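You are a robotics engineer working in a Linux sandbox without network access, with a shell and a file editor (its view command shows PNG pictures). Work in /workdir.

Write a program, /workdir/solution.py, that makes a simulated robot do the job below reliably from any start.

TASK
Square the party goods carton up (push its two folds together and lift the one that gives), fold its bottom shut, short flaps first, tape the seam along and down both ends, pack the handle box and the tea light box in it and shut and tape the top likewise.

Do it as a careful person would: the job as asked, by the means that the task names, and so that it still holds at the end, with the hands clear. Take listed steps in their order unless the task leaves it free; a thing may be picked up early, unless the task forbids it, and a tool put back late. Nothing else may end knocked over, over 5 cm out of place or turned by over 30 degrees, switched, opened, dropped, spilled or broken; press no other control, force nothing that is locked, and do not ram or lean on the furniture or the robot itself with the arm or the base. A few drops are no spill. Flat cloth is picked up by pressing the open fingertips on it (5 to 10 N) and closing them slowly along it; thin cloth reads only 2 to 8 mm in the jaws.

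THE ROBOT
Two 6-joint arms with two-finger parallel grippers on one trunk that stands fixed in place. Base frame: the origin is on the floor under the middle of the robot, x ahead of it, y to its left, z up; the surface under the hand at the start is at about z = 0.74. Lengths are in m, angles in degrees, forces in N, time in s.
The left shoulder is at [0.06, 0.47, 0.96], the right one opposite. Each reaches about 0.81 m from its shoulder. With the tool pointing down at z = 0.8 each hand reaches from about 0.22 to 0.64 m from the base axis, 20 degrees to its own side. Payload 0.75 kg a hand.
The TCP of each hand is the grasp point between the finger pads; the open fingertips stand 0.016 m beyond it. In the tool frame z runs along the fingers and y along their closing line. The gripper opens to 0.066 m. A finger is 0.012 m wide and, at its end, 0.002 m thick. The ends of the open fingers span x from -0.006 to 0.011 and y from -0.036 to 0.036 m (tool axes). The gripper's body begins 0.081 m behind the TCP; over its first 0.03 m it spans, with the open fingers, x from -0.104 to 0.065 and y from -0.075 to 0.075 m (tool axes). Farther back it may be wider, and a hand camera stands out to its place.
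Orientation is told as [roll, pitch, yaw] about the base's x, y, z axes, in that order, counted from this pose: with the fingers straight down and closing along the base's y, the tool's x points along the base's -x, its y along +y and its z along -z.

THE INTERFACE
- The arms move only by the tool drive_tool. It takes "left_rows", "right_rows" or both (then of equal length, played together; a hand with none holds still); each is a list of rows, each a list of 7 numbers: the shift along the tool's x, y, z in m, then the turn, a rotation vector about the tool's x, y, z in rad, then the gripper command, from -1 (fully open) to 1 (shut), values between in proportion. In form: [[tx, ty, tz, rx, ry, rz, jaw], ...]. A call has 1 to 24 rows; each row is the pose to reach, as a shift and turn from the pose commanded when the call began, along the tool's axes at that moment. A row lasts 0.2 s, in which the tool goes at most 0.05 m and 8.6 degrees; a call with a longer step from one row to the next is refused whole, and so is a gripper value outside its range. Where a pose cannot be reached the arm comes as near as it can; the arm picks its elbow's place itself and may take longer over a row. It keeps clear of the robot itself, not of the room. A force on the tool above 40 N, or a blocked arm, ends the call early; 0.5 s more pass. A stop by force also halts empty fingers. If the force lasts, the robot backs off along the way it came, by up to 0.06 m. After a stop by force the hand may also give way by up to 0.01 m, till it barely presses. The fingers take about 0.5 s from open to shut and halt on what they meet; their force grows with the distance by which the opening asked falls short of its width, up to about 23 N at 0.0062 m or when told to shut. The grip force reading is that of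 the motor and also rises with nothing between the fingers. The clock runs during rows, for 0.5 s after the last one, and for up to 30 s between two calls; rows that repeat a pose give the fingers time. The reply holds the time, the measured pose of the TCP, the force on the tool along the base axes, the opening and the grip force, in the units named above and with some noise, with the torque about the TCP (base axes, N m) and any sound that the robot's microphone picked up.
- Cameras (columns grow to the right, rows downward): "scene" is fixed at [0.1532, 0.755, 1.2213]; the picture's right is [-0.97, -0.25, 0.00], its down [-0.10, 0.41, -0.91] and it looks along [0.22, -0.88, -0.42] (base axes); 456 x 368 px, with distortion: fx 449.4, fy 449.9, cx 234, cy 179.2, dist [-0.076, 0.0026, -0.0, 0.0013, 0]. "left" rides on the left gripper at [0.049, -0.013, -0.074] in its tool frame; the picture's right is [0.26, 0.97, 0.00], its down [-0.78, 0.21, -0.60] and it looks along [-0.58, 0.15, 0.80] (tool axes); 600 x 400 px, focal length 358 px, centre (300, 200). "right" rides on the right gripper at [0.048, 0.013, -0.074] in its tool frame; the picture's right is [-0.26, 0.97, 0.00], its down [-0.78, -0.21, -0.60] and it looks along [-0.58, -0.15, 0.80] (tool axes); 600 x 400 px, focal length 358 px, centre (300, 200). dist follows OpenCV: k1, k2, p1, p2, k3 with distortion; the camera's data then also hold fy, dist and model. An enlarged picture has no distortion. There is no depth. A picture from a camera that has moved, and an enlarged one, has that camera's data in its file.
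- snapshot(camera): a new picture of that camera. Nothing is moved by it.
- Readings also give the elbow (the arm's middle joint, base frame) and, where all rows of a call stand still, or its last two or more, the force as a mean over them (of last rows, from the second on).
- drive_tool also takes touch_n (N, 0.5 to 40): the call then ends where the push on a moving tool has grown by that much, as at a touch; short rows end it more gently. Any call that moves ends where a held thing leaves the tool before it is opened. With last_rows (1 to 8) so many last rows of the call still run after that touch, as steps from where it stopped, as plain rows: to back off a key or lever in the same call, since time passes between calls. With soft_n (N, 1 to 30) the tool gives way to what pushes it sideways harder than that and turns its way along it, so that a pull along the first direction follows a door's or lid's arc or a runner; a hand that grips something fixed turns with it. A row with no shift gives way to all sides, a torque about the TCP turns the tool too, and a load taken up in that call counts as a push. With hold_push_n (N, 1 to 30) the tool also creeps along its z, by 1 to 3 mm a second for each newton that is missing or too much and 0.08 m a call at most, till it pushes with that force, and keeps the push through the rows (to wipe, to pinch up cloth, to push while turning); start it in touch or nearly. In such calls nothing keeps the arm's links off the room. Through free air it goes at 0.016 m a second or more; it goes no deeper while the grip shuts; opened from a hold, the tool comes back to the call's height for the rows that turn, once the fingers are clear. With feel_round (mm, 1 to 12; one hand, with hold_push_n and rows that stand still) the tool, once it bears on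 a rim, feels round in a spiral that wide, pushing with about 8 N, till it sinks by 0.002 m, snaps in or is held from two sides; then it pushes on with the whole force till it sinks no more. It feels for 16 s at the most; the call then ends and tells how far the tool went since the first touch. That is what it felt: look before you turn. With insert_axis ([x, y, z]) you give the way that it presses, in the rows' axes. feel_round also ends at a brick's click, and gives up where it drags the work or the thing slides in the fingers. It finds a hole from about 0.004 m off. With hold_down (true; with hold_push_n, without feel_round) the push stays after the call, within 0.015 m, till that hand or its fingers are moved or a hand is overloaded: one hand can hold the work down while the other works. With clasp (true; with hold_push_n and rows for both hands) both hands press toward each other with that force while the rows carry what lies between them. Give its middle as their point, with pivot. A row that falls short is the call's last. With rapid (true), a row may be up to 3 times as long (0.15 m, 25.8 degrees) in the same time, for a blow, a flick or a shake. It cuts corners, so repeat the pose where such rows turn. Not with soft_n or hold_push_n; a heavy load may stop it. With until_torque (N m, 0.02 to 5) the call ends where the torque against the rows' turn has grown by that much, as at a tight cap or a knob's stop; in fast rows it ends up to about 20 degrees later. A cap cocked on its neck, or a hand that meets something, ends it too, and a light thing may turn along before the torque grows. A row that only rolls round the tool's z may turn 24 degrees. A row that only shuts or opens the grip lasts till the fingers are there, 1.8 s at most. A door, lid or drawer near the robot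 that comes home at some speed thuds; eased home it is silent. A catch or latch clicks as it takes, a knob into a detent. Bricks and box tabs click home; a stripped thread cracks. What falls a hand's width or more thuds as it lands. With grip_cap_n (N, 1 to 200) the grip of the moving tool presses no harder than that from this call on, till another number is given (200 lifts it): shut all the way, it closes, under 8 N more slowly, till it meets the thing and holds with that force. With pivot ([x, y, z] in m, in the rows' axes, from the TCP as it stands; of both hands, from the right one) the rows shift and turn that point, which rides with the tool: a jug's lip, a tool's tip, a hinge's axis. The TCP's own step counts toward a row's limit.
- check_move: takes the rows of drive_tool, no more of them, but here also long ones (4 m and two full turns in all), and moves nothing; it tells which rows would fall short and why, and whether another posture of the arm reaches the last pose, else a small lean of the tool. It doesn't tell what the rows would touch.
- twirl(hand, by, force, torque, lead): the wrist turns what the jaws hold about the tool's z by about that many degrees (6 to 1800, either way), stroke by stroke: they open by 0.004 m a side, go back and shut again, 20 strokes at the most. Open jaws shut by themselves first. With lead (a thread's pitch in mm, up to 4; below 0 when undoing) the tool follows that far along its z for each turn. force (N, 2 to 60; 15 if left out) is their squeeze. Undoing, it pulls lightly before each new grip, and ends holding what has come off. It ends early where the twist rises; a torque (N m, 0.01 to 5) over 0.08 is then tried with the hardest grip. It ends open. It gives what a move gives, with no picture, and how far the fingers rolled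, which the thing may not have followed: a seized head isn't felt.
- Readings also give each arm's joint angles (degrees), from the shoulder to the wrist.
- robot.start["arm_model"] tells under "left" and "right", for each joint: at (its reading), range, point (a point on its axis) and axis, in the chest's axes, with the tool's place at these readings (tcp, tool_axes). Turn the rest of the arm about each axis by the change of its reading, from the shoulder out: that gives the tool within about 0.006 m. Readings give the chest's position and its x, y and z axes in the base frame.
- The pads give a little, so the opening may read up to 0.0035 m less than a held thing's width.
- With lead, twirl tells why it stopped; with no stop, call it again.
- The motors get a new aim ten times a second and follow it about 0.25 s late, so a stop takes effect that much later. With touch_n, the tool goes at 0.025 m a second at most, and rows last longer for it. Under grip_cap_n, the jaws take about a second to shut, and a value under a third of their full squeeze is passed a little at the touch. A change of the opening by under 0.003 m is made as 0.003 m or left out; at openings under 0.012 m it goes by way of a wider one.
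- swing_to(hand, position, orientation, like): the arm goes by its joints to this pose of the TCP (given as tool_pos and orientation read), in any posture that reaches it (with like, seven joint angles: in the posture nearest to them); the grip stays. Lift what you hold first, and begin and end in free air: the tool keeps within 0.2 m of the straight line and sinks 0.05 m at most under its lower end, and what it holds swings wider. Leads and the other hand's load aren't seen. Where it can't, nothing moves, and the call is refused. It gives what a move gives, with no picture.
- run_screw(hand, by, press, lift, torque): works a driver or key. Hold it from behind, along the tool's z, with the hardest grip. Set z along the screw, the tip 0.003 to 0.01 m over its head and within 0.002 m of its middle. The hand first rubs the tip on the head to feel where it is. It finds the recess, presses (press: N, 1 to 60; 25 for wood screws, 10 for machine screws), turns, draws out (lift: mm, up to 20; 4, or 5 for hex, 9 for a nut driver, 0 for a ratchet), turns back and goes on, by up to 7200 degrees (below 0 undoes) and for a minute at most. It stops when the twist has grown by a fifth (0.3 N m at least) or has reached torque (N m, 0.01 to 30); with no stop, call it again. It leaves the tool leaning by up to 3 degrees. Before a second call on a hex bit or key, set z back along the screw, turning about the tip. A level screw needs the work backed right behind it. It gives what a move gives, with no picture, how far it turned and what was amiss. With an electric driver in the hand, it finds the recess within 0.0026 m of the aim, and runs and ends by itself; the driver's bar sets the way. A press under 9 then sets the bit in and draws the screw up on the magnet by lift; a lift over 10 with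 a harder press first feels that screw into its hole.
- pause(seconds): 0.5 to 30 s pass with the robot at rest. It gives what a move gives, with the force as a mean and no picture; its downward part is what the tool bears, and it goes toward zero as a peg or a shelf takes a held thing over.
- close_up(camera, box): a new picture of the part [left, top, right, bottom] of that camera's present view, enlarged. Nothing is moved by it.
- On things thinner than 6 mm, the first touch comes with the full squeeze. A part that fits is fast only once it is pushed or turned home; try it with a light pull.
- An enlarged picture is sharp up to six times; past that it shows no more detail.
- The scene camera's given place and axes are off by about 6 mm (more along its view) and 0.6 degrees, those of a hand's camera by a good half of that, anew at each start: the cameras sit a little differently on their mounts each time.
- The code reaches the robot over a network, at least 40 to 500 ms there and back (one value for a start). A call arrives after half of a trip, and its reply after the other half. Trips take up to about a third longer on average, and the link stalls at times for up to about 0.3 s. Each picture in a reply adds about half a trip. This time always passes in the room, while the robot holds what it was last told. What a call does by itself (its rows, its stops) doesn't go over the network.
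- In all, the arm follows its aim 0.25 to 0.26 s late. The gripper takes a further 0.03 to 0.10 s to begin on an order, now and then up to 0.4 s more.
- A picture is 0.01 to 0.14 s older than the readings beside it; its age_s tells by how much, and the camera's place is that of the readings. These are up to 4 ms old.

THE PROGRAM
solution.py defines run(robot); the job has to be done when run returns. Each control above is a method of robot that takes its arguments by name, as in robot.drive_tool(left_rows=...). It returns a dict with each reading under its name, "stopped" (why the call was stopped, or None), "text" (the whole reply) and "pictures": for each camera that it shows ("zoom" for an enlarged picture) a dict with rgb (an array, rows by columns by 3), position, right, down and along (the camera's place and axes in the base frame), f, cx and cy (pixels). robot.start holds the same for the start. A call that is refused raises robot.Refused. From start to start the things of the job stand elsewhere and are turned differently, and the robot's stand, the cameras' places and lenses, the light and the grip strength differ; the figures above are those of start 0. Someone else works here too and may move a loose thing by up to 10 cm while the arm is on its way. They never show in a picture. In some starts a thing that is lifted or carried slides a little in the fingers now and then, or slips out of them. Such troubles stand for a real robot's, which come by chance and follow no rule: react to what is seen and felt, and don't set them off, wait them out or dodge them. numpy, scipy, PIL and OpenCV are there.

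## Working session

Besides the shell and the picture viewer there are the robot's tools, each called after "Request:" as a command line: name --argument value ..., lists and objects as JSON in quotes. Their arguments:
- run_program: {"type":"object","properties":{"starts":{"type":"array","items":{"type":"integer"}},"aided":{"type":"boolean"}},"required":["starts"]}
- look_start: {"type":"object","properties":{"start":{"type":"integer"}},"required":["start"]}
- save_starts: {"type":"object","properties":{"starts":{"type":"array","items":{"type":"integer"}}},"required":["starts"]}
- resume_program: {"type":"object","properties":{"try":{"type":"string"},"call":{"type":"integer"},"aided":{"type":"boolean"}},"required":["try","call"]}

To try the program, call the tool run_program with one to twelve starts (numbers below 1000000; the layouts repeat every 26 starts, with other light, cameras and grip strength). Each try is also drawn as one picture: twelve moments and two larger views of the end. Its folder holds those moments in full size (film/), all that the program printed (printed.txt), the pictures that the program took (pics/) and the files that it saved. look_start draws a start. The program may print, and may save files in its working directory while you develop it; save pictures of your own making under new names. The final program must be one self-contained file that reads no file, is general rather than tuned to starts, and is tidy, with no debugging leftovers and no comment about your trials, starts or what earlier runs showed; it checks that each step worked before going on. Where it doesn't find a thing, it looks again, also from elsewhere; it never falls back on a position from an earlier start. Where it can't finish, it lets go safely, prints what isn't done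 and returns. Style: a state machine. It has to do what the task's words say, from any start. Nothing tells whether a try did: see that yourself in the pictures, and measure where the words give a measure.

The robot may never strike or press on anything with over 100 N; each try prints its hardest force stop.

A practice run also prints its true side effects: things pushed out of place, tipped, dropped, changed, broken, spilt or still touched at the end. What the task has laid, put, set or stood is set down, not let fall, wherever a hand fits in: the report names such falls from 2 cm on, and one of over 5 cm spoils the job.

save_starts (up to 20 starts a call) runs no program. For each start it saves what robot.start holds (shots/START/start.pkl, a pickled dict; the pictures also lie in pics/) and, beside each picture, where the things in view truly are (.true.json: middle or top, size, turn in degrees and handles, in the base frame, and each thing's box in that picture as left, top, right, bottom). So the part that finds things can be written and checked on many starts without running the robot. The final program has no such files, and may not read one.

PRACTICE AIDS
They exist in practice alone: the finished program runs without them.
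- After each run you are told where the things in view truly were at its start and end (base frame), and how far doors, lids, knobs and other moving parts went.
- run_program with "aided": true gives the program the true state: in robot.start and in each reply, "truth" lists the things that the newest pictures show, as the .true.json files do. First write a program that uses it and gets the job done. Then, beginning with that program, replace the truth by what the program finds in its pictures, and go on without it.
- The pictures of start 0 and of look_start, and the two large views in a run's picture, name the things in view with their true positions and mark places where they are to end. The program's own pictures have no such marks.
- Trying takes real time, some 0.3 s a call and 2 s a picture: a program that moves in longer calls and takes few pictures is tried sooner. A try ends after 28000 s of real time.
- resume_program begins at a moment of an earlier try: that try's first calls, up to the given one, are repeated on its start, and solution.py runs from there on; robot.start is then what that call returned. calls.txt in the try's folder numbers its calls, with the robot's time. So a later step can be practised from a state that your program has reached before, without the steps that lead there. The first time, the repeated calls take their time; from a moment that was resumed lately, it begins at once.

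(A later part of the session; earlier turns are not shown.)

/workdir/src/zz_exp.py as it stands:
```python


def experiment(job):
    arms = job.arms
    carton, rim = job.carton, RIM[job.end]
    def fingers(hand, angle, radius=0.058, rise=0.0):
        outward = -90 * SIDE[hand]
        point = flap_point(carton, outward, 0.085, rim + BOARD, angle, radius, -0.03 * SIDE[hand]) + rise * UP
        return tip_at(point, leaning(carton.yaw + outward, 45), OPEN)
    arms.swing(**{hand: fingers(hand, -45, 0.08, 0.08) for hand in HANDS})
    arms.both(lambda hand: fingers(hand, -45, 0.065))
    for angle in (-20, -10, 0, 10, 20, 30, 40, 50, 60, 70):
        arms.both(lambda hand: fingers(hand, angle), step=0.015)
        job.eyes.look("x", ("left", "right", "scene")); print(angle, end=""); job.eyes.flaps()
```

```bash
cd /workdir && cat src/c_hands.py
```

```text
# ---------------------------------------------------------------------------- handling the carton

BLANK_MIDDLE = sum(FOLDS.values()) / 2
ROLLING_AXIS = TABLE + 0.2
OVERBEND = 135

# A way to roll: the left hand's wall, the heights of the walls' middle before and after, the clasp's
# offset from it (ahead, up), the angle, and the hands' twist and droop at the outset.
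Way = namedtuple("Way", "wall heights offset angle twist droop")
STAND_UP = Way(0, (TABLE + HALF_WIDTH, RIM_INVERTED - WALL / 2), (-0.018, 0.015), 90, 45, 0)
TURN_OVER = Way(-90, (RIM_INVERTED - WALL / 2, RIM_UPRIGHT - WALL / 2), (0, -0.024), -180, 195, 4)


def flap_point(carton, outward, hinge, rim, angle, radius, sideways=0.0):
    """A point just off a flap's outer face; outward is its wall's bearing in the carton's frame."""
    wall = Place(carton.x, carton.y, carton.yaw + outward)
    return wall.point(hinge - radius * sind(angle) + 0.003 * cosd(angle), sideways,
                      rim + radius * cosd(angle) + 0.003 * sind(angle))


class CartonWork:
    """The moves that the two hands make on the carton."""

    def __init__(self, arms):
        self.arms = arms

    def drag(self, start, goal, grips):
        """Slides the flat blank under the fingertips; grips says how far along it each hand presses."""
        steps = math.ceil(max(start.distance(goal) / 0.02, abs(goal.yaw - start.yaw) / 4, 1))
        places = [start.toward(goal, share) for share in np.linspace(0, 1, steps + 1)]
        paths = {hand: self.pressing_path(hand, places, along) for hand, along in grips.items()}
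        if not all(paths.values()):
            return False
        self.arms.swing(**{hand: shifted(path[0], 0.12 * UP) for hand, path in paths.items()})
        self.arms.move(**{hand: shifted(path[0], 0.015 * UP) for hand, path in paths.items()})
        pressed = {hand: [pushing(hand, pose, -(10 if pose.R[2, 2] < -cosd(16) else 20) * UP) for pose in path]
                   for hand, path in paths.items()}
        self.arms.move(**{hand: path[0] for hand, path in pressed.items()}, step=0.012)
        self.arms.move(**pressed, step=0.025, hold=2)
        self.arms.move(**{hand: shifted(path[-1], 0.02 * UP) for hand, path in paths.items()}, step=0.015)
        self.arms.move(**{hand: shifted(path[-1], 0.12 * UP) for hand, path in paths.items()})
        return True

    @staticmethod
    def pressing_path(hand, places, along):
        """The most upright hand that reaches a spot of the blank at all of its places, if any does."""
        across = float(np.clip(min(place.x for place in places) - 0.35, -0.05, 0.04))
        points = [place.point(along, across, TABLE + 0.011) for place in places]
        lean = azimuth_of(SHOULDER[hand] - np.mean(points, axis=0))
        for tilt in (5, 15, 23, 30):
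            path = [tip_at(point, leaning(lean, tilt), SHUT) for point in points]
            if within_reach(hand, shifted(path[0], 0.12 * UP), *path, shifted(path[-1], 0.12 * UP)):
                return path
        return None

    def raise_fold(self, blank, opening):
        """Pushes the two folds together and lifts the right one, till the carton lies open on its side.

        That fold gives only when its upper layer is pushed. So the right hand, leaning outward,
        stands on its outer finger, and the opening sets the height of the inner one.
        """
        arms = self.arms
        along = heading(blank.yaw)
        jaws = {"left": SHUT, "right": jaw_for(opening)}
        axes = {hand: leaning(blank.yaw + 90 - 90 * SIDE[hand], 29, -90 * SIDE[hand]) for hand in HANDS}
        inner = {"left": TIP, "right": TIP + vec(0, opening / 2, 0)}
        standing = {"left": TABLE, "right": TABLE + opening * sind(29)}

        def finger(hand, point, inward=0.0, down=0.0):
            force = -inward * SIDE[hand] * along - down * UP
            return pushing(hand, Pose(point - axes[hand] @ inner[hand], axes[hand], jaws[hand]), force)

        def beside(hand, rise, down=0.0):
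            return finger(hand, blank.point(FOLDS[hand] + SIDE[hand] * 0.018, 0, standing[hand] + rise), 0, down)

        def where(hand):
            pose = arms.pose(hand)
            return pose.p + pose.R @ inner[hand]

        arms.swing(**{hand: beside(hand, 0.13) for hand in HANDS})
        arms.both(lambda hand: beside(hand, 0.02))
        for rise in np.arange(0.002, -0.012, -0.003):
            hovering = [hand for hand in HANDS if rise > 0 or arms.force(hand)[2] < 9]
            if hovering:
                arms.move(**{hand: beside(hand, rise, 8) for hand in hovering}, step=0.006)
        floor, stop = where("left")[2], where("right")
        arms.move(right=finger("right", stop, 0, 12))

        def anchor():
            return blank.point(blank.local(where("left"))[0], 0, floor)

        down, track = 6.5, [anchor()]
        while len(track) < 3 or (len(track) < 10 and np.linalg.norm(track[-1] - track[-3]) > 0.003):
            arms.move(left=finger("left", anchor(), 15, down), step=0.008)
            down = float(np.clip(down + 800 * (where("left")[2] - floor - 0.002), 3, 10))
            track.append(anchor())
        self.check_clasp((FOLDS["left"] - FOLDS["right"]) / 2)
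        jaws["right"] = jaw_for(opening + 0.004)
        corner = where("left")
        arms.move(left=finger("left", corner, 15, 9), right=finger("right", stop, 20, 10), step=0.006, hold=2)
        arms.move(right=finger("right", where("right") + 0.025 * UP, 21), step=0.005, hold=2)
        corner, length = where("left"), np.linalg.norm(where("left") - where("right"))

        def lifting(angle, force):
            point = corner - (length - 0.17 + 0.17 * cosd(angle)) * along + (0.006 + 0.17 * sind(angle)) * UP
            inward, _, up = force * unit(corner - point) @ rot_z(blank.yaw)
            return finger("right", point, inward, -up)

        arms.move(left=finger("left", corner, 11, 8), right=[lifting(20, 18), lifting(30, 14), lifting(38, 11)],
                  step=0.01)
        print("gave", length - np.linalg.norm(where("left") - where("right")))
        gave = np.linalg.norm(where("left") - where("right")) < length - 0.008
        if gave:
            arms.move(left=finger("left", corner, 9, 8), right=lifting(50, 7), step=0.01)
            axes["left"] = leaning(blank.yaw, 45, -90)
            arms.move(left=finger("left", corner, 5, 6), step=0.01)
            arms.move(right=[lifting(angle, 5) for angle in range(55, 111, 5)], step=0.015)
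        else:
            arms.move(right=[lifting(25, 10), lifting(10, 10), lifting(2, 8)], step=0.01)
        arms.move(left=[finger("left", corner + share * (0.55 * along + UP)) for share in (0.005, 0.03, 0.25)],
                  step=0.02)
        if gave:
            arms.move(right=[lifting(angle, 0) for angle in range(115, OVERBEND + 1, 4)], step=0.012, hold=2)
            arms.move(right=[lifting(angle, 0) for angle in range(OVERBEND, 110, -4)], step=0.012)
        arms.move(right=[finger("right", where("right") - distance * axes["right"][:, 2])
                         for distance in (0.01, 0.05, 0.15)], step=0.012)

    def roll(self, start, goal, way):
        """Clasps two opposite walls and turns the carton about the line between the hands.

        The hands stay nearly square to the walls, since a fingertip that leans slides off.
        """
        arms = self.arms
        half = HALF_WIDTH if way.wall % 180 else HALF_LENGTH
        start_z, goal_z = way.heights

        def palm(hand, place, z, angle, outside):
            frame = rot_z(place.yaw + way.wall - 90)
            offset = vec(way.offset[0], SIDE[hand] * (half + outside), way.offset[1])
            axes = rot_x(SIDE[hand] * way.droop) @ rot_y(way.twist + angle) @ leaning(SIDE[hand] * 90, 90)
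            return tip_at(place.point(z=z) + frame @ rot_y(angle) @ offset, frame @ axes, OPEN)

        def clasp(hand, place, z, angle):
            return pushing(hand, palm(hand, place, z, angle, 0), -SIDE[hand] * 22 * heading(place.yaw + way.wall))

        def height(angle):
            return (rot_y(angle) @ vec(way.offset[0], 0, way.offset[1]))[2]

        def tips():
            return np.mean([arms.tip(hand)[2] for hand in HANDS])

        arms.swing(**{hand: palm(hand, start, start_z + 0.2, 0, 0.08) for hand in HANDS})
        arms.both(lambda hand: palm(hand, start, start_z + 0.004, 0, 0.05))
        arms.both(lambda hand: palm(hand, start, start_z + 0.004, 0, 0.01), step=0.012)
        arms.both(lambda hand: clasp(hand, start, start_z + 0.004, 0), step=0.01, hold=2)
        self.check_clasp(half)
        sag = tips() - start_z - height(0)
        arms.both(lambda hand: [clasp(hand, start.toward(goal, share), ROLLING_AXIS - height(way.angle * share),
                                      way.angle * share) for share in np.linspace(0, 1, abs(way.angle) // 10 + 1)]
                  + [clasp(hand, goal, goal_z + 0.02, way.angle)], step=0.02, turn=5.1)
        self.check_clasp(half)
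        drop = tips() - (goal_z + height(way.angle) + sag) + 0.004
        arms.both(lambda hand: shifted(arms.command[hand], -drop * UP), step=0.008)
        arms.both(lambda hand: palm(hand, goal, goal_z + 0.005, way.angle, 0.03), step=0.01)
        arms.both(lambda hand: palm(hand, goal, goal_z + 0.2, way.angle, 0.09))

    def check_clasp(self, half):
        span = np.linalg.norm(self.arms.tip("left") - self.arms.tip("right"))
        print("span", round(span - 2 * half, 4))
        if abs(span - 2 * half) > 0.025:
            raise Trouble("the carton is not between the hands")

    def steer(self, start, goal, rim):
        """Slides and turns the carton, holding it by the long flap that stands nearer to the right hand."""
        arms = self.arms

        def hand(place, rise, jaw):
            point = place.point(0, HALF_WIDTH - BOARD / 2, rim + FLAP - 0.03 + rise)
            return tip_at(point, leaning(place.yaw + 180, 12), jaw)

        arms.swing(right=hand(start, 0.07, OPEN))
        trim = arms.settle(right=hand(start, 0.07, OPEN))["right"]
        arms.move(right=shifted(hand(start, 0, OPEN), trim), step=0.015)
        arms.grip("right", SHUT, hold=4, grip_cap_n=200)
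        print("flap", arms.width("right"))
        if not 0.0005 < arms.width("right") < 0.008:
            raise Trouble("the flap is not between the fingers")
        steps = math.ceil(max(abs(goal.yaw - start.yaw) / 5, 1))
        arms.move(right=[shifted(hand(start.toward(goal, share), 0.004, SHUT), trim)
                         for share in np.linspace(0, 1, steps + 1)], step=0.015)
        arms.settle(axes=(1, 1, 0), tolerance=0.003, right=hand(goal, 0, SHUT))
        arms.grip("right", OPEN)
        arms.move(right=shifted(arms.command["right"], 0.08 * UP), step=0.025)

    def fold_in_turn(self, finger, holding):
        """Folds two opposite flaps, the left one first, each along finger's poses and on through holding's.

        A fresh crease resists and then gives at once, so the other hand braces the carton meanwhile.
        """
        arms = self.arms
        stages = [(-8, 0.07, 80), (10, 0.07, 72), (25, 0.068, 58), (40, 0.064, 45)]
        arms.swing(**{hand: shifted(finger(hand, -50, 0.085, 55), 0.09 * UP) for hand in HANDS})
        arms.both(lambda hand: finger(hand, -35, 0.075, 78))
        arms.settle(tolerance=0.003, **{hand: finger(hand, -35, 0.075, 78) for hand in HANDS})
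        arms.move(left=finger("left", *stages[0]), right=[finger("right", -25, 0.045, 80), finger("right", 6, 0.04, 80)],
                  step=0.015, hold=0)
        arms.move(left=[finger("left", *stage) for stage in stages[1:]] + holding("left"), step=0.015)
        arms.move(right=[finger("right", -16, 0.045, 80), finger("right", -12, 0.07, 80)]
                  + [finger("right", *stage) for stage in stages] + holding("right"), step=0.015)

    def crease_short_flaps(self, carton, rim):
        """Presses both short flaps in against their walls, so that they stay below the rim when let go."""
        arms = self.arms

        def finger(hand, angle, radius, tilt):
            outward = 90 - 90 * SIDE[hand]
            point = flap_point(carton, outward, 0.12, rim, angle, radius)
            return tip_at(point, leaning(carton.yaw + outward, tilt, 180), OPEN if angle < 50 else SHUT)

        self.fold_in_turn(finger, lambda hand: [finger(hand, 58, 0.055, 34), finger(hand, 80, 0.044, 25)])
        inward = [(92, 0.045, 19), (105, 0.045, 14), (120, 0.045, 10), (135, 0.045, 8)]
        arms.both(lambda hand: [finger(hand, *stage) for stage in inward], step=0.015, hold=0)

        def pressing(hand, tilt):
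            while stretch(hand, finger(hand, 152 - tilt, 0.05, tilt)) > 0.59:
                tilt += 2
            return pushing(hand, finger(hand, 152 - tilt, 0.05, tilt), 9 * SIDE[hand] * heading(carton.yaw) - 3 * UP)

        for lean in (0, 13, -13, 0):
            arms.both(lambda hand: pressing(hand, lean * SIDE[hand] if lean else 5), step=0.012, turn=4, hold=5)
        arms.both(lambda hand: [finger(hand, angle, 0.045, 6) for angle in (135, 110, 85)]
                  + [shifted(finger(hand, 85, 0.04, 5), 0.04 * UP), shifted(finger(hand, 85, 0.03, 15), 0.12 * UP)],
                  step=0.02)

    def shut_long_flaps(self, carton, rim):
        """Folds both long flaps down and leaves the left hand astride the seam, holding them."""
        arms = self.arms

        def fingers(hand, angle, radius=0.058, tilt=45, rise=0.0):
            outward = -90 * SIDE[hand]
            point = flap_point(carton, outward, 0.085, rim + BOARD, angle, radius, -0.03 * SIDE[hand]) + rise * UP
            return tip_at(point, leaning(carton.yaw + outward, tilt), OPEN)

        self.fold_in_turn(fingers, lambda hand: [fingers(hand, angle) for angle in (55, 70, 85)]
                          + [pushing(hand, fingers(hand, 90), -18 * UP)])
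        arms.move(left=[fingers("left", angle) for angle in (75, 55, 35, 20)] + [fingers("left", 20, rise=0.04)],
                  step=0.02)

        def astride(across, height):
            return tip_at(carton.point(0.078, across, rim + BOARD + height), leaning(carton.yaw - 22, 30), OPEN)

        arms.move(left=[astride(-0.05, 0.10), astride(-0.04, 0.06)])
        trim = arms.settle(axes=(1, 1, 0), left=astride(-0.04, 0.06))["left"]
        arms.move(left=[shifted(astride(*stage), trim) for stage in ((-0.02, 0.04), (-0.008, 0.025), (0, 0.008))],
                  step=0.012)
        arms.move(left=pushing("left", shifted(astride(0, 0), trim), -17 * UP), step=0.01)
        arms.move(right=[fingers("right", 90, rise=0.02), fingers("right", 30, 0.08, rise=0.02),
                         fingers("right", -45, 0.09, rise=0.06)], step=0.02)

    def lift_left(self):
        """Takes the left hand off the carton's top and to the side."""
        lifted = shifted(self.arms.pose("left", OPEN), 0.025 * UP)
        self.arms.move(left=[lifted, shifted(lifted, vec(0.02, 0.2, 0.04))], step=0.025)

    def steady(self, carton, top):
        """Presses on the left flap from the side, clear of the seam, so that the carton does not slide."""
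        arms = self.arms

        def fingers(across, height):
            return tip_at(carton.point(0, across, top + height), leaning(carton.yaw - 90, 30, 180), OPEN)

        arms.swing(left=fingers(-0.2, 0.06))
        arms.move(left=fingers(-0.062, 0.015), step=0.025)
        trim = arms.settle(axes=(1, 1, 0), left=fingers(-0.062, 0.015))["left"]
        arms.move(left=pushing("left", shifted(fingers(-0.06, 0), trim), -16 * UP), step=0.01)
```

```bash
cd /workdir && cat src/f_job.py src/z_dev.py build.py
```

```text
# ---------------------------------------------------------------------------- the job

WORK = {"bottom": Place(0.395, -0.045, 90), "top": Place(0.365, -0.045, 90)}
TAPING = {"bottom": Place(0.365, -0.125, 167), "top": Place(0.39, -0.11, 167)}
RIM = {"bottom": RIM_INVERTED, "top": RIM_UPRIGHT}
GUN_AREA, BLANK_AREA, BOX_AREA = vec(0.47, -0.61, TABLE), vec(0.40, -0.22, TABLE), vec(0.45, 0.14, TABLE)
OPENINGS = (0.020, 0.0165, 0.0235)


class Job:
    """The state machine. Each state returns the name of the next one, or None at the end."""

    def __init__(self, robot):
        self.arms = Arms(robot)
        self.eyes = Eyes(self.arms)
        self.work = CartonWork(self.arms)
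        self.box_work = BoxWork(self.arms, self.eyes)
        self.gun_work = GunWork(self.arms, self.eyes)
        self.end = "bottom"
        self.carton = self.gun = self.gun_home = self.blank_goal = None
        self.boxes = {}
        self.to_pack = list(BOX_SIZES)
        self.lifts = 0

    def watch(self, target):
        self.arms.swing(**{hand: viewpoint(hand, target) for hand in HANDS})

    def see_standing(self):
        self.watch(self.carton.point(z=RIM[self.end] - 0.06))
        self.carton = self.eyes.standing(self.carton, self.end)
        return self.carton

    def survey(self):
        self.arms.swing(left=viewpoint("left", BOX_AREA), right=viewpoint("right", GUN_AREA, 125))
        self.gun = self.gun_home = self.eyes.gun()
        self.blank_goal = Place(0.39, max(-0.09, self.gun.y + 0.053 + 0.45), 90)
        return "make_room"

    def make_room(self):
        """Moves each box that lies in the way, or where it cannot be taken for packing, to the left."""
        self.watch(BOX_AREA)
        self.boxes = self.eyes.boxes(self.to_pack)
        outlines = {name: place.corners(*BOX_SIZES[name][:2]) for name, place in self.boxes.items()}
        row = self.blank_goal.y + 0.305
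        for name in sorted(self.boxes, key=lambda name: self.boxes[name].x):
            if outlines[name][:, 1].min() < row - 0.045 or not self.packing_grasp(name, self.boxes[name]):
                self.park(name, row, [outline for other, outline in outlines.items() if other != name])
                return "make_room"
        return "place_blank"

    @staticmethod
    def packing_grasp(name, place):
        return next((grasp for grasp in PACKING_GRASPS if can_grasp(name, place, grasp)), None)

    def park(self, name, row, others):
        place = self.boxes[name]
        slots = [Place(x, row + shift, 0) for shift in (0, 0.04, 0.08) for x in (0.365, 0.55, 0.34, 0.58, 0.61, 0.46)]
        slots = [slot for slot in slots if self.packing_grasp(name, slot)
                 and all(gap_between(slot.corners(*BOX_SIZES[name][:2]), other) > 0.03 for other in others)]
        for grasp in (grasp for grasp in ANY_GRASP if can_grasp(name, place, grasp)):
            for slot, turn in itertools.product(slots, (0, 180)):
                slot, level = slot._replace(yaw=turn), grasp._replace(roll=0)
                if can_grasp(name, slot, level):
                    print("park", name, place, grasp, slot)
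                    self.box_work.put(name, slot, level, self.box_work.pick(name, place, grasp))
                    return
        raise Trouble(f"the {name} cannot be moved out of the way")

    def place_blank(self):
        """Slides the flat carton to where both hands reach its folds."""
        self.watch(self.carton.point(BLANK_MIDDLE, z=TABLE) if self.carton else BLANK_AREA)
        self.carton, goal = self.eyes.blank(self.carton), self.blank_goal
        if self.carton.distance(goal) < 0.02 and abs(self.carton.yaw - goal.yaw) < 7:
            return "square_up"
        if self.work.drag(self.carton, goal, {"left": 0.07, "right": -0.2}):
            self.carton = goal
            return "place_blank"
        nearer = Place(min(self.carton.x, goal.x), goal.y, self.carton.yaw)
        if self.work.drag(self.carton, nearer, {"right": BLANK_MIDDLE}):
            self.carton = nearer
            return "place_blank"
        raise Trouble("the flat carton is out of reach")

    def square_up(self):
        self.lifts += 1
        self.work.raise_fold(self.carton, OPENINGS[(self.lifts - 1) % len(OPENINGS)])
        return "stand_up"

    def stand_up(self):
        self.watch(self.carton.point(-0.03, z=TABLE + 0.08))
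        self.carton, opening = self.eyes.lying(self.carton)
        if opening < 45:
            return "place_blank"
        self.work.roll(self.carton, WORK["bottom"], STAND_UP)
        self.carton = WORK["bottom"]
        return "fold_short_flaps"

    def fold_short_flaps(self):
        self.work.crease_short_flaps(self.see_standing(), RIM[self.end])
        return "turn_for_taping"

    def steer_to(self, goal):
        """Takes the carton to goal; tells whether it was there already."""
        carton = self.see_standing()
        if carton.distance(goal) < 0.015 and abs(carton.yaw - goal.yaw) < 6:
            return True
        self.work.steer(carton, goal, RIM[self.end])
        self.carton = goal
        return False

    def turn_for_taping(self):
        return "fold_long_flaps" if self.steer_to(TAPING[self.end]) else "turn_for_taping"

    def fold_long_flaps(self):
        self.work.shut_long_flaps(self.carton, RIM[self.end])
        return "take_gun"

    def take_gun(self):
        self.gun = self.gun_work.take(self.gun)
        return "tape"

    def tape(self):
        gun, carton, top = self.gun_work, self.carton, RIM[self.end] + BOARD
        gun.line_up(carton, top)
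        gun.tape_far_end(carton, top)
        self.work.lift_left()
        self.work.steady(carton, top)
        gun.tape_middle(carton, top)
        gun.tape_near_end(carton, top)
        self.work.lift_left()
        return "return_gun"

    def return_gun(self):
        self.gun_work.carry_back()
        self.gun_work.put_back(self.gun_home)
        self.gun = self.gun_home
        return "turn_over" if self.end == "bottom" else "finish"

    def turn_over(self):
        self.work.roll(self.see_standing(), TAPING["bottom"], TURN_OVER)
        self.carton, self.end = TAPING["bottom"], "top"
        return "turn_back"

    def turn_back(self):
        return "pack" if self.steer_to(WORK["top"]) else "turn_back"

    def pack(self):
        name = self.to_pack[0]
        carton = self.see_standing()
        place = self.boxes[name]
        height = self.box_work.pick(name, place, self.packing_grasp(name, place))
        self.box_work.pack(name, carton, 20 if len(self.to_pack) == 2 else -15, height)
        self.to_pack.remove(name)
        return "pack" if self.to_pack else "fold_short_flaps"

    def finish(self):
        self.see_standing()
        return None


# ---------------------------------------------------------------------------- DEV ONLY
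import pickle, os, traceback
np.set_printoptions(precision=4, suppress=True, linewidth=170)
LOOKS = []


class TrueEyes:
    def __init__(self, arms):
        self.arms = arms
        self.truth = {}

    def look(self, kind, cameras, **info):
        pictures, fresh = {}, {}
        for camera in cameras:
            reply = self.arms.call("snapshot", camera=camera)
            pictures[camera] = reply["pictures"][camera]
            for thing in reply.get("truth") or []:
                fresh[thing["name"].replace("party goods ", "")] = thing
        self.truth.update(fresh)
        self.fresh = list(fresh)
        LOOKS.append(dict(kind=kind, call=self.arms.count, pictures=pictures, truth=dict(self.truth), fresh=list(fresh),
                          hands={h: tuple(self.arms.pose(h, self.arms.width(h))) for h in HANDS},
                          info={k: tuple(v) if isinstance(v, Place) else v for k, v in info.items()}))
        if os.environ.get("DRY") is None:
            pickle.dump(LOOKS[-1], open("look_%03d_%s.pkl" % (self.arms.count, kind), "wb"))
        return self.truth

    def flaps(self):
        t = self.truth
        c = t.get("carton", {})
        print("    C", c.get("centre"), c.get("yaw"), c.get("tilt"), " ".join("".join(w[0] for w in k.split()[1:]) + "=%.0f" % v["now"] for k, v in sorted(t.items()) if "now" in v and "carton" in k))

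    def gun_place(self):
        g = self.truth["blue tape gun"]
        return Place(*Place(*g["handles"][0][:2], g["yaw"]).point(0.13, 0.0265)[:2], g["yaw"])

    def gun(self):
        self.look("gun", ("left", "right", "scene"))
        return self.gun_place()

    def gun_below(self, prior):
        self.look("gun_below", ("right", "scene"), prior=prior)
        return self.gun_place()

    def boxes(self, names):
        t = self.look("boxes", ("left", "right", "scene"))
        return {n: Place(*t[n]["centre"][:2], t[n]["yaw"]) for n in names}

    def box_below(self, name, prior):
        t = self.look("box_below", ("left", "scene"), name=name, prior=prior)[name]
        return Place(*t["centre"][:2], prior.yaw + wrap(t["yaw"] - prior.yaw, 180))

    def blank(self, prior):
        t = self.look("blank", ("left", "right", "scene"))["carton"]
        self.flaps()
        return Place(*t["centre"][:2], t["yaw"] + 180)

    def middle(self, near):
        t = self.truth
        front, normal = vec(*t["carton"]["centre"]), heading(t["carton"]["yaw"] + 90)
        if t["carton"].get("tilt", 0) < 45:
            c = (front + vec(*t["carton back wall"]["centre"])) / 2
        else:
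            rest = np.mean([t[k]["centre"] for k in self.fresh if k.startswith("carton ") and "centre" in t[k]], axis=0)
            side = np.sign((rest - front) @ normal)
            c = front + side * 0.0868 * normal
            if "carton back wall" in self.fresh:
                c = (front + vec(*t["carton back wall"]["centre"])) / 2
        return Place(c[0], c[1], near + wrap(t["carton"]["yaw"] - near, 180))

    def lying(self, prior):
        t = self.look("lying", ("left", "right", "scene"), prior=prior)
        self.flaps()
        angle = 180 - t["carton back wall"]["now"]
        return (prior if angle < 45 else self.middle(90)), angle

    def tipped(self, prior):
        self.look("tipped", ("left", "right", "scene"), prior=prior)
        self.flaps()
        return self.middle(90)

    def standing(self, prior, end):
        self.look("standing", ("left", "right", "scene"), prior=prior, end=end)
        self.flaps()
        return self.middle(prior.yaw)

    def true_roller(self):
        g = self.truth["blue tape gun"]
        hand = self.arms.pose("right")
        h = vec(*g["handles"][0])
        d = unit(vec(*g["centre"]) - h)
        y = -unit(hand.R[:, 1] - d * (hand.R[:, 1] @ d))
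        a = math.degrees(math.atan2(0.017, 0.0935))
        return h + 0.235 * (d * cosd(a) - y * sind(a)) - 0.0335 * (y * cosd(a) + d * sind(a))

    def roller(self, carton, top, guess):
        self.look("roller", ("left", "right", "scene"), carton=carton, top=top, guess=guess)
        self.flaps()
        return self.true_roller()

    def report(self, gun, carton, stage):
        arms = self.arms
        heard, torque = arms.listen(), arms.torque("right") @ rot_z(carton.yaw)
        if not DEV.get("roller"):
            hand = arms.pose("right")
            return print("[%d]" % arms.count, (round(stage[0] * 1e3), round(stage[1] * 1e3), round(stage[2])), "read", np.round(carton.local(hand.p + hand.R @ gun.roller) * 1e3).astype(int),
                         "T%.2f" % torque[1], "w%.1f" % (arms.width("right") * 1e3), heard.replace("heard:", ""), file=open("tape.txt", "a"))
        for thing in arms.call("snapshot", camera="right").get("truth") or []:
            self.truth[thing["name"].replace("party goods ", "")] = thing
        hand = arms.pose("right")
        mm = lambda p: np.round(carton.local(p) * 1e3).astype(int)
        print("[%d]" % arms.count, (round(stage[0] * 1e3), round(stage[1] * 1e3), round(stage[2])), "true", mm(self.true_roller()), "read", mm(hand.p + hand.R @ gun.roller),
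              "T%.2f" % torque[1], "w%.1f" % (arms.width("right") * 1e3), heard.replace("heard:", ""), "C", mm(self.middle(carton.yaw).point())[:2])


_call = Arms.call
Arms.count = 0
def _counted(self, tool, **arguments):
    self.count += 1
    return _call(self, tool, **arguments)
Arms.call = _counted
def spy(arms, camera=None):
    if not (camera or DEV.get("spy")): return ""
    t = {x["name"].replace("party goods ", ""): x for x in arms.call("snapshot", camera=camera or DEV["spy"]).get("truth") or []}
    if "carton" not in t or "carton back wall" not in t: return str([(k, v["now"]) for k, v in t.items() if "wall" in k])
    c = (vec(*t["carton"]["centre"]) + vec(*t["carton back wall"]["centre"])) / 2
    return "C %s %s %s lw %s" % (np.round(c * 1e3).astype(int), t["carton"]["yaw"], t["carton"].get("tilt"), [t.get("carton " + k, {}).get("now") for k in ("left wall", "left bottom flap", "right bottom flap", "left top flap")])
_drive = Arms.drive
def _traced(self, rows, options):
    try:
        _drive(self, rows, options)
    finally:
        if os.environ.get("DRY") is None:
            where = [f for f in traceback.extract_stack() if f.filename.endswith("solution.py") and f.name not in ("run", "drive", "move", "_traced", "both", "swing", "settle", "grip")][-1]
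            f = lambda v, k=1: "(" + " ".join("%.0f" % (x * k) for x in v) + ")"
            with open("trace.txt", "a") as out:
                print("[%d] %s:%d" % (self.count, where.name, where.lineno), *["%s %s d%s F%s w%.0f" % (h[0], f(self.tip(h), 1e3), f(self.tip(h) - rows[h][-1].p - rows[h][-1].R @ TIP, 1e3), f(self.readings[h + "_wrist_force"]), self.width(h) * 1e3) for h in rows], self.readings["stopped"] or "", spy(self), file=out)
Arms.drive = _traced
if "Eyes" not in globals() or DEV.get("truth"):
    Eyes = TrueEyes


def plain(v):
    if isinstance(v, (Place, Pose, Grasp)): return ("@", type(v).__name__, tuple(v))
    if isinstance(v, dict): return {k: plain(x) for k, x in v.items()}
    return v


def unplain(v):
    if isinstance(v, tuple) and v and isinstance(v[0], str) and v[0] == "@": return globals()[v[1]](*v[2])
    if isinstance(v, dict): return {k: unplain(x) for k, x in v.items()}
    return v


def data(o):
    return {k: plain(v) for k, v in vars(o).items() if k not in ("robot", "readings", "arms", "eyes", "work", "box_work", "gun_work")}


def run(robot):
    job = Job(robot)
    parts = dict(job=job, arms=job.arms, eyes=job.eyes, gun=job.gun_work)
    state = "survey"
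    if DEV.get("resume"):
        import glob
        saved = pickle.load(open(glob.glob("/workdir/runs/%s*/at_%03d_*.pkl" % DEV["resume"])[0], "rb"))
        state = saved["state"]
        for k, o in parts.items(): vars(o).update(unplain(saved[k]))
        job.arms.call("pause", seconds=0.5)
    if DEV.get("exp"):
        return experiment(job)
    count, seen = 0, []
    while state and count < DEV.get("states", 60):
        count += 1
        seen.append(state)
        if seen[-6:] == [state] * 6: break
        print("== [%d] %s t=%.0f" % (job.arms.count, state, job.arms.readings["time_s"]))
        if os.environ.get("DRY") is None:
            pickle.dump(dict(state=state, **{k: data(o) for k, o in parts.items()}), open("at_%03d_%s.pkl" % (job.arms.count, state), "wb"))
        if state == DEV.get("until") and count > 1: break
        try:
            state = getattr(job, state)()
        except Trouble as trouble:
            print("TROUBLE", trouble, [(f.name, f.lineno) for f in traceback.extract_tb(trouble.__traceback__)][1:-1])
            for h in HANDS: print(h, job.arms.pose(h).p, job.arms.readings[h + "_joint angles"], job.arms.readings[h + "_wrist_force"])
            break
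"""python3 build.py [final] [k=v ...]"""
import sys,glob
args=sys.argv[1:]
parts=sorted(glob.glob('/workdir/src/[a-y]_*.py'))
s=''.join(open(p).read() for p in parts)
if 'final' not in args:
    dev={a.split('=')[0]:eval(a.split('=',1)[1]) for a in args}
    s+='\n\nDEV = %r\n'%dev+open('/workdir/src/z_dev.py').read()
    if dev.get('exp'): s+=open('/workdir/src/zz_exp.py').read()
open('/workdir/solution.py','w').write(s)
```

```bash
cd /workdir && cat src/d_boxes.py src/e_gun.py
```

```text
# ---------------------------------------------------------------------------- handling the boxes

Grasp = namedtuple("Grasp", "flip pitch roll offset")
PACKING_PITCH = 18
ANY_GRASP = sorted((Grasp(*choice) for choice in itertools.product(
    (0, 180), (0, 10, 20, 30, 40, -10, -20, -30, -40), (0, 10, -10, 20, -20), (0, 0.02, -0.02, 0.04, -0.04))),
    key=lambda grasp: abs(grasp.pitch - 10) + 3 * abs(grasp.roll) + 700 * abs(grasp.offset))
PACKING_GRASPS = [Grasp(flip, PACKING_PITCH, 0, 0) for flip in (0, 180)]


def grasp_pose(name, place, grasp, rise=0.0, jaw=OPEN):
    axes = rot_z(place.yaw + grasp.flip) @ rot_x(grasp.roll) @ rot_y(-grasp.pitch) @ TOOL_DOWN
    point = place.point(grasp.offset, 0, TABLE + BOX_SIZES[name][2] - 0.01)
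    return Pose(point + rise * rot_z(place.yaw + grasp.flip) @ rot_x(grasp.roll) @ UP, axes, jaw)


def clear_of_robot(pose):
    """Whether the gripper's body stays off the plate that the robot stands on."""
    body = pose.p + np.array(list(itertools.product((-0.104, 0.065), (-0.075, 0.075), (-0.081, -0.111)))) @ pose.R.T
    return not np.any((body[:, 0] < 0.18) & (body[:, 2] < 0.84))


def can_grasp(name, place, grasp):
    poses = [grasp_pose(name, place, grasp, rise) for rise in (0.1, 0)]
    return within_reach("left", *poses) and clear_of_robot(poses[-1])


def gap_between(outline, other):
    """The clear distance between two rectangles, below zero where they overlap."""
    gaps = []
    for one, two in ((outline, other), (other, outline)):
        for corner, neighbour in zip(one, np.roll(one, 1, axis=0)):
            gaps.append(((two - corner) @ unit(corner - neighbour)).min())
    return max(gaps)


class BoxWork:
    """The moves that the left hand makes with the boxes."""

    def __init__(self, arms, eyes):
        self.arms, self.eyes = arms, eyes

    def pick(self, name, place, grasp):
        """Takes a box, looking again on the way down; returns the height that the hand read at the grip."""
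        arms = self.arms
        arms.swing(left=grasp_pose(name, place, grasp, 0.12))
        for rise in (0.12, 0.04):
            for _ in range(3):
                arms.move(left=grasp_pose(name, place, grasp, rise))
                trim = arms.settle(left=grasp_pose(name, place, grasp, rise))["left"]
                before, place = place, self.eyes.box_below(name, place)
                if not can_grasp(name, place, grasp):
                    raise Trouble(f"the {name} has moved out of reach")
                if before.distance(place) < 0.015:
                    break
        for rise in (0.03, 0):
            arms.move(left=shifted(grasp_pose(name, place, grasp, rise), trim), step=0.012)
            if rise:
                trim = arms.settle(left=grasp_pose(name, place, grasp, rise))["left"]
        if arms.pose("left").p[2] > grasp_pose(name, place, grasp).p[2] + 0.012:
            raise Trouble(f"a finger has landed on the {name}")
        arms.grip("left", SHUT, hold=5, grip_cap_n=14)
        height = arms.pose("left").p[2]
        arms.move(left=shifted(grasp_pose(name, place, grasp, 0.1, SHUT), trim), step=0.02)
        self.check_grip(name)
        return height

    def check_grip(self, name):
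        if abs(self.arms.width("left") - BOX_SIZES[name][1] + 0.002) > 0.006:
            raise Dropped(f"the {name} is not in the hand")

    def put(self, name, place, grasp, height):
        """Sets the held box down on the table."""
        arms = self.arms
        arms.swing(left=grasp_pose(name, place, grasp, 0.1, SHUT), step=0.025, turn=6)
        arms.move(left=grasp_pose(name, place, grasp, 0.025, SHUT), step=0.02)
        self.check_grip(name)
        arms.move(left=shifted(arms.command["left"], (height - 0.005 - arms.pose("left").p[2]) * UP), step=0.008)
        arms.grip("left", OPEN)
        arms.move(left=grasp_pose(name, place, grasp, 0.12), step=0.025)

    def pack(self, name, carton, lean, height):
        """Lowers the held box into the carton, leaning the hand so that the box goes to one side."""
        arms = self.arms
        floor = height + 2 * BOARD + BOX_SIZES[name][1] / 2 * abs(sind(lean))

        def at(z, lean, jaw=SHUT):
            axes = rot_z(carton.yaw + 180) @ rot_x(lean) @ rot_y(-PACKING_PITCH) @ TOOL_DOWN
            point = carton.point(0.018) + 0.09 * axes[:, 2]
            return Pose(vec(point[0], point[1], z), axes, jaw)

        over = at(RIM_UPRIGHT + FLAP + 0.06, 12)
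        arms.swing(left=shifted(over, 0.29 * heading(carton.yaw)), step=0.025, turn=6)
        arms.move(left=over, step=0.025)
        trim = arms.settle(left=over)["left"]
        self.check_grip(name)
        arms.move(left=[shifted(at(floor + 0.16, 12), trim), shifted(at(floor + 0.11, lean), trim)], step=0.02)
        trim = arms.settle(left=at(floor + 0.11, lean))["left"]
        arms.move(left=shifted(at(floor + 0.03, lean), trim), step=0.015)
        arms.move(left=shifted(arms.command["left"], (floor - 0.008 - arms.pose("left").p[2]) * UP), step=0.008)
        print("pack", name, arms.pose("left").p[2] - floor, carton.local(arms.pose("left").p))
        arms.grip("left", OPEN)
        arms.move(left=shifted(at(floor + 0.11, lean, OPEN), trim), step=0.015, hold=0)
        arms.move(left=[at(floor + 0.16, 12, OPEN), over._replace(jaw=OPEN)], step=0.025)


# ---------------------------------------------------------------------------- handling the tape gun

GUN_GRIP = vec(-0.118, -0.0265, 0.029)
GUN_NOSE = 0.235
ROLLER_RADIUS = 0.012
ROLLER_IN_HAND = vec(0.10, 0.036, 0.21)


class GunWork:
    """The moves that the right hand makes with the tape gun."""

    def __init__(self, arms, eyes):
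        self.arms, self.eyes = arms, eyes
        self.roller, self.trim, self.depth = ROLLER_IN_HAND, 0 * UP, 0.0

    @staticmethod
    def on_arc(gun, angle, rise=0.0, jaw=SHUT):
        """The hand at the handle while the gun is tipped up by angle about its nose."""
        along = GUN_NOSE * (1 - cosd(angle)) - GUN_GRIP[2] * sind(angle)
        z = GUN_NOSE * sind(angle) + GUN_GRIP[2] * cosd(angle)
        return Pose(gun.point(GUN_GRIP[0] + along, GUN_GRIP[1], TABLE + z + rise),
                    leaning(gun.yaw + 180, angle / 3, 180), jaw)

    def take(self, gun):
        """Grips the handle lightly, lets the gun swing down as it is lifted, then grips it hard."""
        arms = self.arms
        arms.swing(right=self.on_arc(gun, 0, 0.16, OPEN))
        for _ in range(3):
            arms.move(right=self.on_arc(gun, 0, 0.09, OPEN))
            trim = arms.settle(right=self.on_arc(gun, 0, 0.09, OPEN))["right"]
            before, gun = gun, self.eyes.gun_below(gun)
            if before.distance(gun) < 0.015:
                break
        arms.move(right=[shifted(self.on_arc(gun, 0, rise, OPEN), trim) for rise in (0.05, -0.005)], step=0.015)
        arms.grip("right", SHUT, hold=6, grip_cap_n=13)
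        self.check_grip()
        arms.move(right=[shifted(self.on_arc(gun, angle, 0.006), trim) for angle in range(5, 61, 5)],
                  step=0.015, hold=0)
        arms.grip("right", SHUT, grip_cap_n=200)
        arms.move(right=shifted(self.on_arc(gun, 60, 0.07), vec(-0.03, 0, 0)), step=0.02, turn=4)
        self.check_grip()
        return gun

    def check_grip(self):
        if not 0.018 < self.arms.width("right") < 0.03:
            raise Dropped("the tape gun is not in the hand")

    def put_back(self, gun):
        """Stands the gun on its nose and lowers the handle to the table."""
        arms = self.arms
        arms.move(right=shifted(self.on_arc(gun, 88, 0.05), vec(-0.03, 0, 0)), step=0.025, turn=5)
        arms.move(right=[self.on_arc(gun, 88, 0.015)] + [self.on_arc(gun, angle, 0.008) for angle in (80, 70, 60, 50)],
                  step=0.012, hold=0)
        arms.move(right=[self.on_arc(gun, angle, 0.004) for angle in range(45, 0, -5)] + [self.on_arc(gun, 0, -0.004)],
                  step=0.015, hold=2, grip_cap_n=13)
        arms.grip("right", OPEN, grip_cap_n=200)
        arms.move(right=self.on_arc(gun, 0, 0.14, OPEN), step=0.025)

    def rolling(self, carton, along, z, lean):
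        """The hand's pose that has the gun hanging in the seam's plane with its roller at (along, z).

        The lean is that of the line from the roller up to the grip, toward the near end.
        """
        skew = math.degrees(math.atan2(self.roller[0], self.roller[2]))
        offset = math.degrees(math.asin(unit(self.roller)[1]))
        for more in range(16):
            axes = leaning(carton.yaw, lean + offset + more, -90) @ rot_y(-skew)
            pose = Pose(carton.point(along, 0, z) - axes @ self.roller + self.trim, axes, SHUT)
            if stretch("right", pose) < 0.596:
                break
        return pose

    def line_up(self, carton, top):
        """Brings the roller over the far end of the seam and measures where it is in the hand."""
        arms = self.arms
        self.roller, self.trim = ROLLER_IN_HAND, 0 * UP
        arms.move(right=CARRY, step=0.025, turn=5)
        arms.swing(right=SKEWED, step=0.025, turn=6)
        arms.grip("right", SHUT)
        arms.move(right=self.rolling(carton, -0.15, top + 0.06, 27), step=0.025, turn=5)
        for _ in range(4):
            hover = self.rolling(carton, -0.165, top + 0.025, 21)
            arms.move(right=hover, step=0.015, hold=2)
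            self.check_grip()
            hand = arms.pose("right")
            seen = self.eyes.roller(carton, top, hand.p + hand.R @ self.roller)
            before, self.roller, self.trim = self.roller, (seen - hand.p) @ hand.R, (hover.p - hand.p) / 2
            print("roller", self.roller.round(3), self.trim.round(3))
            if np.linalg.norm(self.roller - before) < 0.012:
                return
        raise Trouble("the tape gun does not keep its place in the hand")

    def go(self, carton, along, z, lean):
        """Takes the roller to a place and returns the torque that pries the gun up, about the wrist."""
        self.arms.move(right=self.rolling(carton, along, z, lean), step=0.01)
        self.eyes.report(self, carton, (along, z, lean))
        return self.arms.torque("right") @ heading(carton.yaw + 90)

    def press_along(self, carton, stages, inward, load_of, depth=0.0):
        """Rolls through the stages, going deeper along inward till the torque shows a firm press.

        The wrist has play, so the roller only presses once the hand aims well into the carton.
        """
        for along, z, lean in stages:
            for _ in range(5):
                load = load_of(self.go(carton, along + depth * inward[0], z + depth * inward[1], lean))
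                depth = min(depth + np.clip(0.012 * (0.9 - load), -0.008, 0.008), 0.035)
                if load > 0.45:
                    break
        return depth

    @staticmethod
    def on_top(top, along, lean):
        return along, top + ROLLER_RADIUS - 0.02 - 0.0008 * (lean - 19), lean

    def tape_far_end(self, carton, top):
        """Rolls up the far wall, over its edge and along the first part of the seam.

        Down the wall the gun has to hang plumb, or its side plate keeps the roller off.
        """
        wall = -HALF_LENGTH - ROLLER_RADIUS
        self.go(carton, wall - 0.03, top - 0.02, 11)
        self.go(carton, wall - 0.02, top - 0.048, 3)
        climb = [(wall + 0.038, top + z, lean) for z, lean in ((-0.048, -5), (-0.028, -2), (-0.005, 5))]
        depth = self.press_along(carton, climb, (1, 0), float)
        self.go(carton, wall + 0.034 + depth, top + 0.012, 12)
        self.go(carton, wall + 0.05 + depth, top + 0.002, 16)
        self.depth = self.press_along(carton, [self.on_top(top, -0.06, 18), self.on_top(top, -0.035, 19)],
                                      (0, -1), float)

    def tape_middle(self, carton, top):
        stages = [self.on_top(top, along, 19 + 38 * (along + 0.035) / 0.175) for along in np.linspace(-0.01, 0.14, 7)]
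        self.depth = self.press_along(carton, stages, (0, -1), float, self.depth)

    def tape_near_end(self, carton, top):
        """Rolls on till the gun drops off the near edge, then down the near wall, and breaks the tape."""
        wall = HALF_LENGTH + ROLLER_RADIUS
        for along in np.arange(0.148, 0.21, 0.008):
            if self.go(carton, *self.on_top(top - self.depth, along, 57)) < -0.1:
                break
        else:
            raise Trouble("the roller does not come to the carton's near edge")
        hanging = self.go(carton, along - 0.005, top - 0.003, 57)
        descent = [(along - 0.05, top + z, 57) for z in (-0.003, -0.025, -0.048)]
        self.press_along(carton, descent, (-1, 0), lambda torque: 1.2 * (hanging - torque))
        self.go(carton, along, top - 0.045, 57)
        self.go(carton, wall + 0.055, top + 0.07, 46)
        self.arms.move(right=self.rolling(carton, 0.05, top + 0.1, 36), step=0.025, turn=5)

    def carry_back(self):
        self.arms.move(right=SKEWED, step=0.025, turn=5)
        self.arms.swing(right=CARRY, step=0.025, turn=6)


CARRY = Pose(vec(0.31, -0.50, 1.14), leaning(180, 10, 180), SHUT)
SKEWED = Pose(vec(0.33, -0.36, 1.21), leaning(167, 20, -90) @ rot_y(-26), SHUT)
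```

```bash
cd /workdir && ls runs | tail -30 && cat runs/085_start17*/printed.txt && cat runs/085_start17*/trace.txt
```

```text
066_start7
067_start7
068_start0
068_start13
068_start14
068_start17
068_start21
068_start3
069_start0
069_start13
069_start14
069_start17
069_start21
069_start3
070_start13
071_start0
072_start0
073_start0
074_start17
075_start17
076_start17
077_start17
078_start17
079_start17
080_start17
081_start17
082_start17
083_start17
084_start17
085_start17
== [138] fold_short_flaps t=194
    C [0.284, -0.04, 0.886] -94.0 90 bbf=0 btf=0 bw=104 fbf=1 ftf=0 lbf=0 ltf=0 lw=95 rbf=0 rtf=-0 rw=95
TROUBLE stopped in row 4 (right hand): the force on the tool passed its limit at 47 N (the readings are from after the stop) [('fold_short_flaps', 965), ('crease_short_flaps', 555), ('both', 291), ('move', 275), ('_traced', 1160)]
left [0.3903 0.045  0.9607] [50.5, 31.2, 0.0, 64.3, 4.6, 75.0, 136.8] [-0.7, 1.0, 1.5]
right [ 0.3654 -0.129   0.9689] [45.6, 14.0, 0.0, 90.0, 6.3, 65.8, 138.9] [1.1, -0.2, 4.4]
[139] watch:892 l (290 253 1211) d(2 -0 -6) F(0 0 -4) w66 r (290 -344 1213) d(2 -0 -4) F(0 -0 -3) w66  [('carton left wall', 95.4), ('carton right wall', 95.4)]
[141] watch:892 l (290 253 1212) d(2 0 -5) F(0 1 -4) w66 r (290 -344 1214) d(2 -1 -3) F(1 1 -3) w66  [('carton left wall', 95.4), ('carton right wall', 95.4)]
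[146] fold_in_turn:527 l (357 147 1114) d(-2 1 4) F(1 0 3) w66 r (339 -240 1114) d(-3 -1 4) F(-1 -0 3) w66  C [371 -38 886] -94.0 90 lw [95.4, 0.1, 0.2, -0.1]
[148] fold_in_turn:527 l (382 141 1094) d(-2 0 5) F(2 0 4) w66 r (356 -235 1092) d(-1 -2 4) F(-0 -0 3) w66  C [371 -38 886] -94.0 90 lw [95.4, 0.1, 0.2, -0.1]
[150] fold_in_turn:528 l (383 118 1011) d(1 -1 5) F(1 -1 2) w66 r (357 -210 1009) d(-2 1 3) F(1 1 3) w66  C [371 -38 886] -94.0 90 lw [95.4, 0.1, 0.2, -0.1]
[152] fold_in_turn:529 l (382 119 1005) d(1 -1 4) F(2 -1 2) w66 r (358 -211 1005) d(-3 1 2) F(-4 2 2) w66  C [371 -38 886] -94.0 90 lw [95.4, 0.1, 0.2, -0.1]
[154] fold_in_turn:530 l (376 88 1017) d(-3 1 2) F(-6 3 2) w66 r (359 -166 989) d(-3 -1 3) F(-5 -2 1) w66  C [371 -35 886] -94.0 90 lw [93.1, 0.1, 0.4, -0.1]
[156] fold_in_turn:532 l (379 31 967) d(3 0 11) F(-3 4 5) w33  C [367 -37 886] -90.0 90 lw [87.2, 63.8, 2.5, -0.1]
[158] fold_in_turn:533 r (364 -117 972) d(-1 6 15) F(-5 -4 10) w0  C [371 -31 886] -83.0 90 lw [83.8, 64.3, 57.6, -0.1]
[160] crease_short_flaps:547 l (390 37 946) d(13 -2 30) F(1 3 17) w0 r (363 -118 954) d(-2 14 38) F(-8 -8 35) w0  C [370 -30 886] -83.0 90 lw [87.7, 86.3, 77.1, -0.1]
[162] crease_short_flaps:555 l (391 39 945) d(-1 -20 47) F(-1 1 2) w0 r (367 -123 954) d(-6 26 54) F(1 -0 4) w0 stopped in row 4 (right hand): the force on the tool passed its limit at 47 N (the readings are from after the stop); the commanded pose is now the measured one C [372 -30 886] -83.0 90 lw [87.7, 87.7, 76.1, -0.1]
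```

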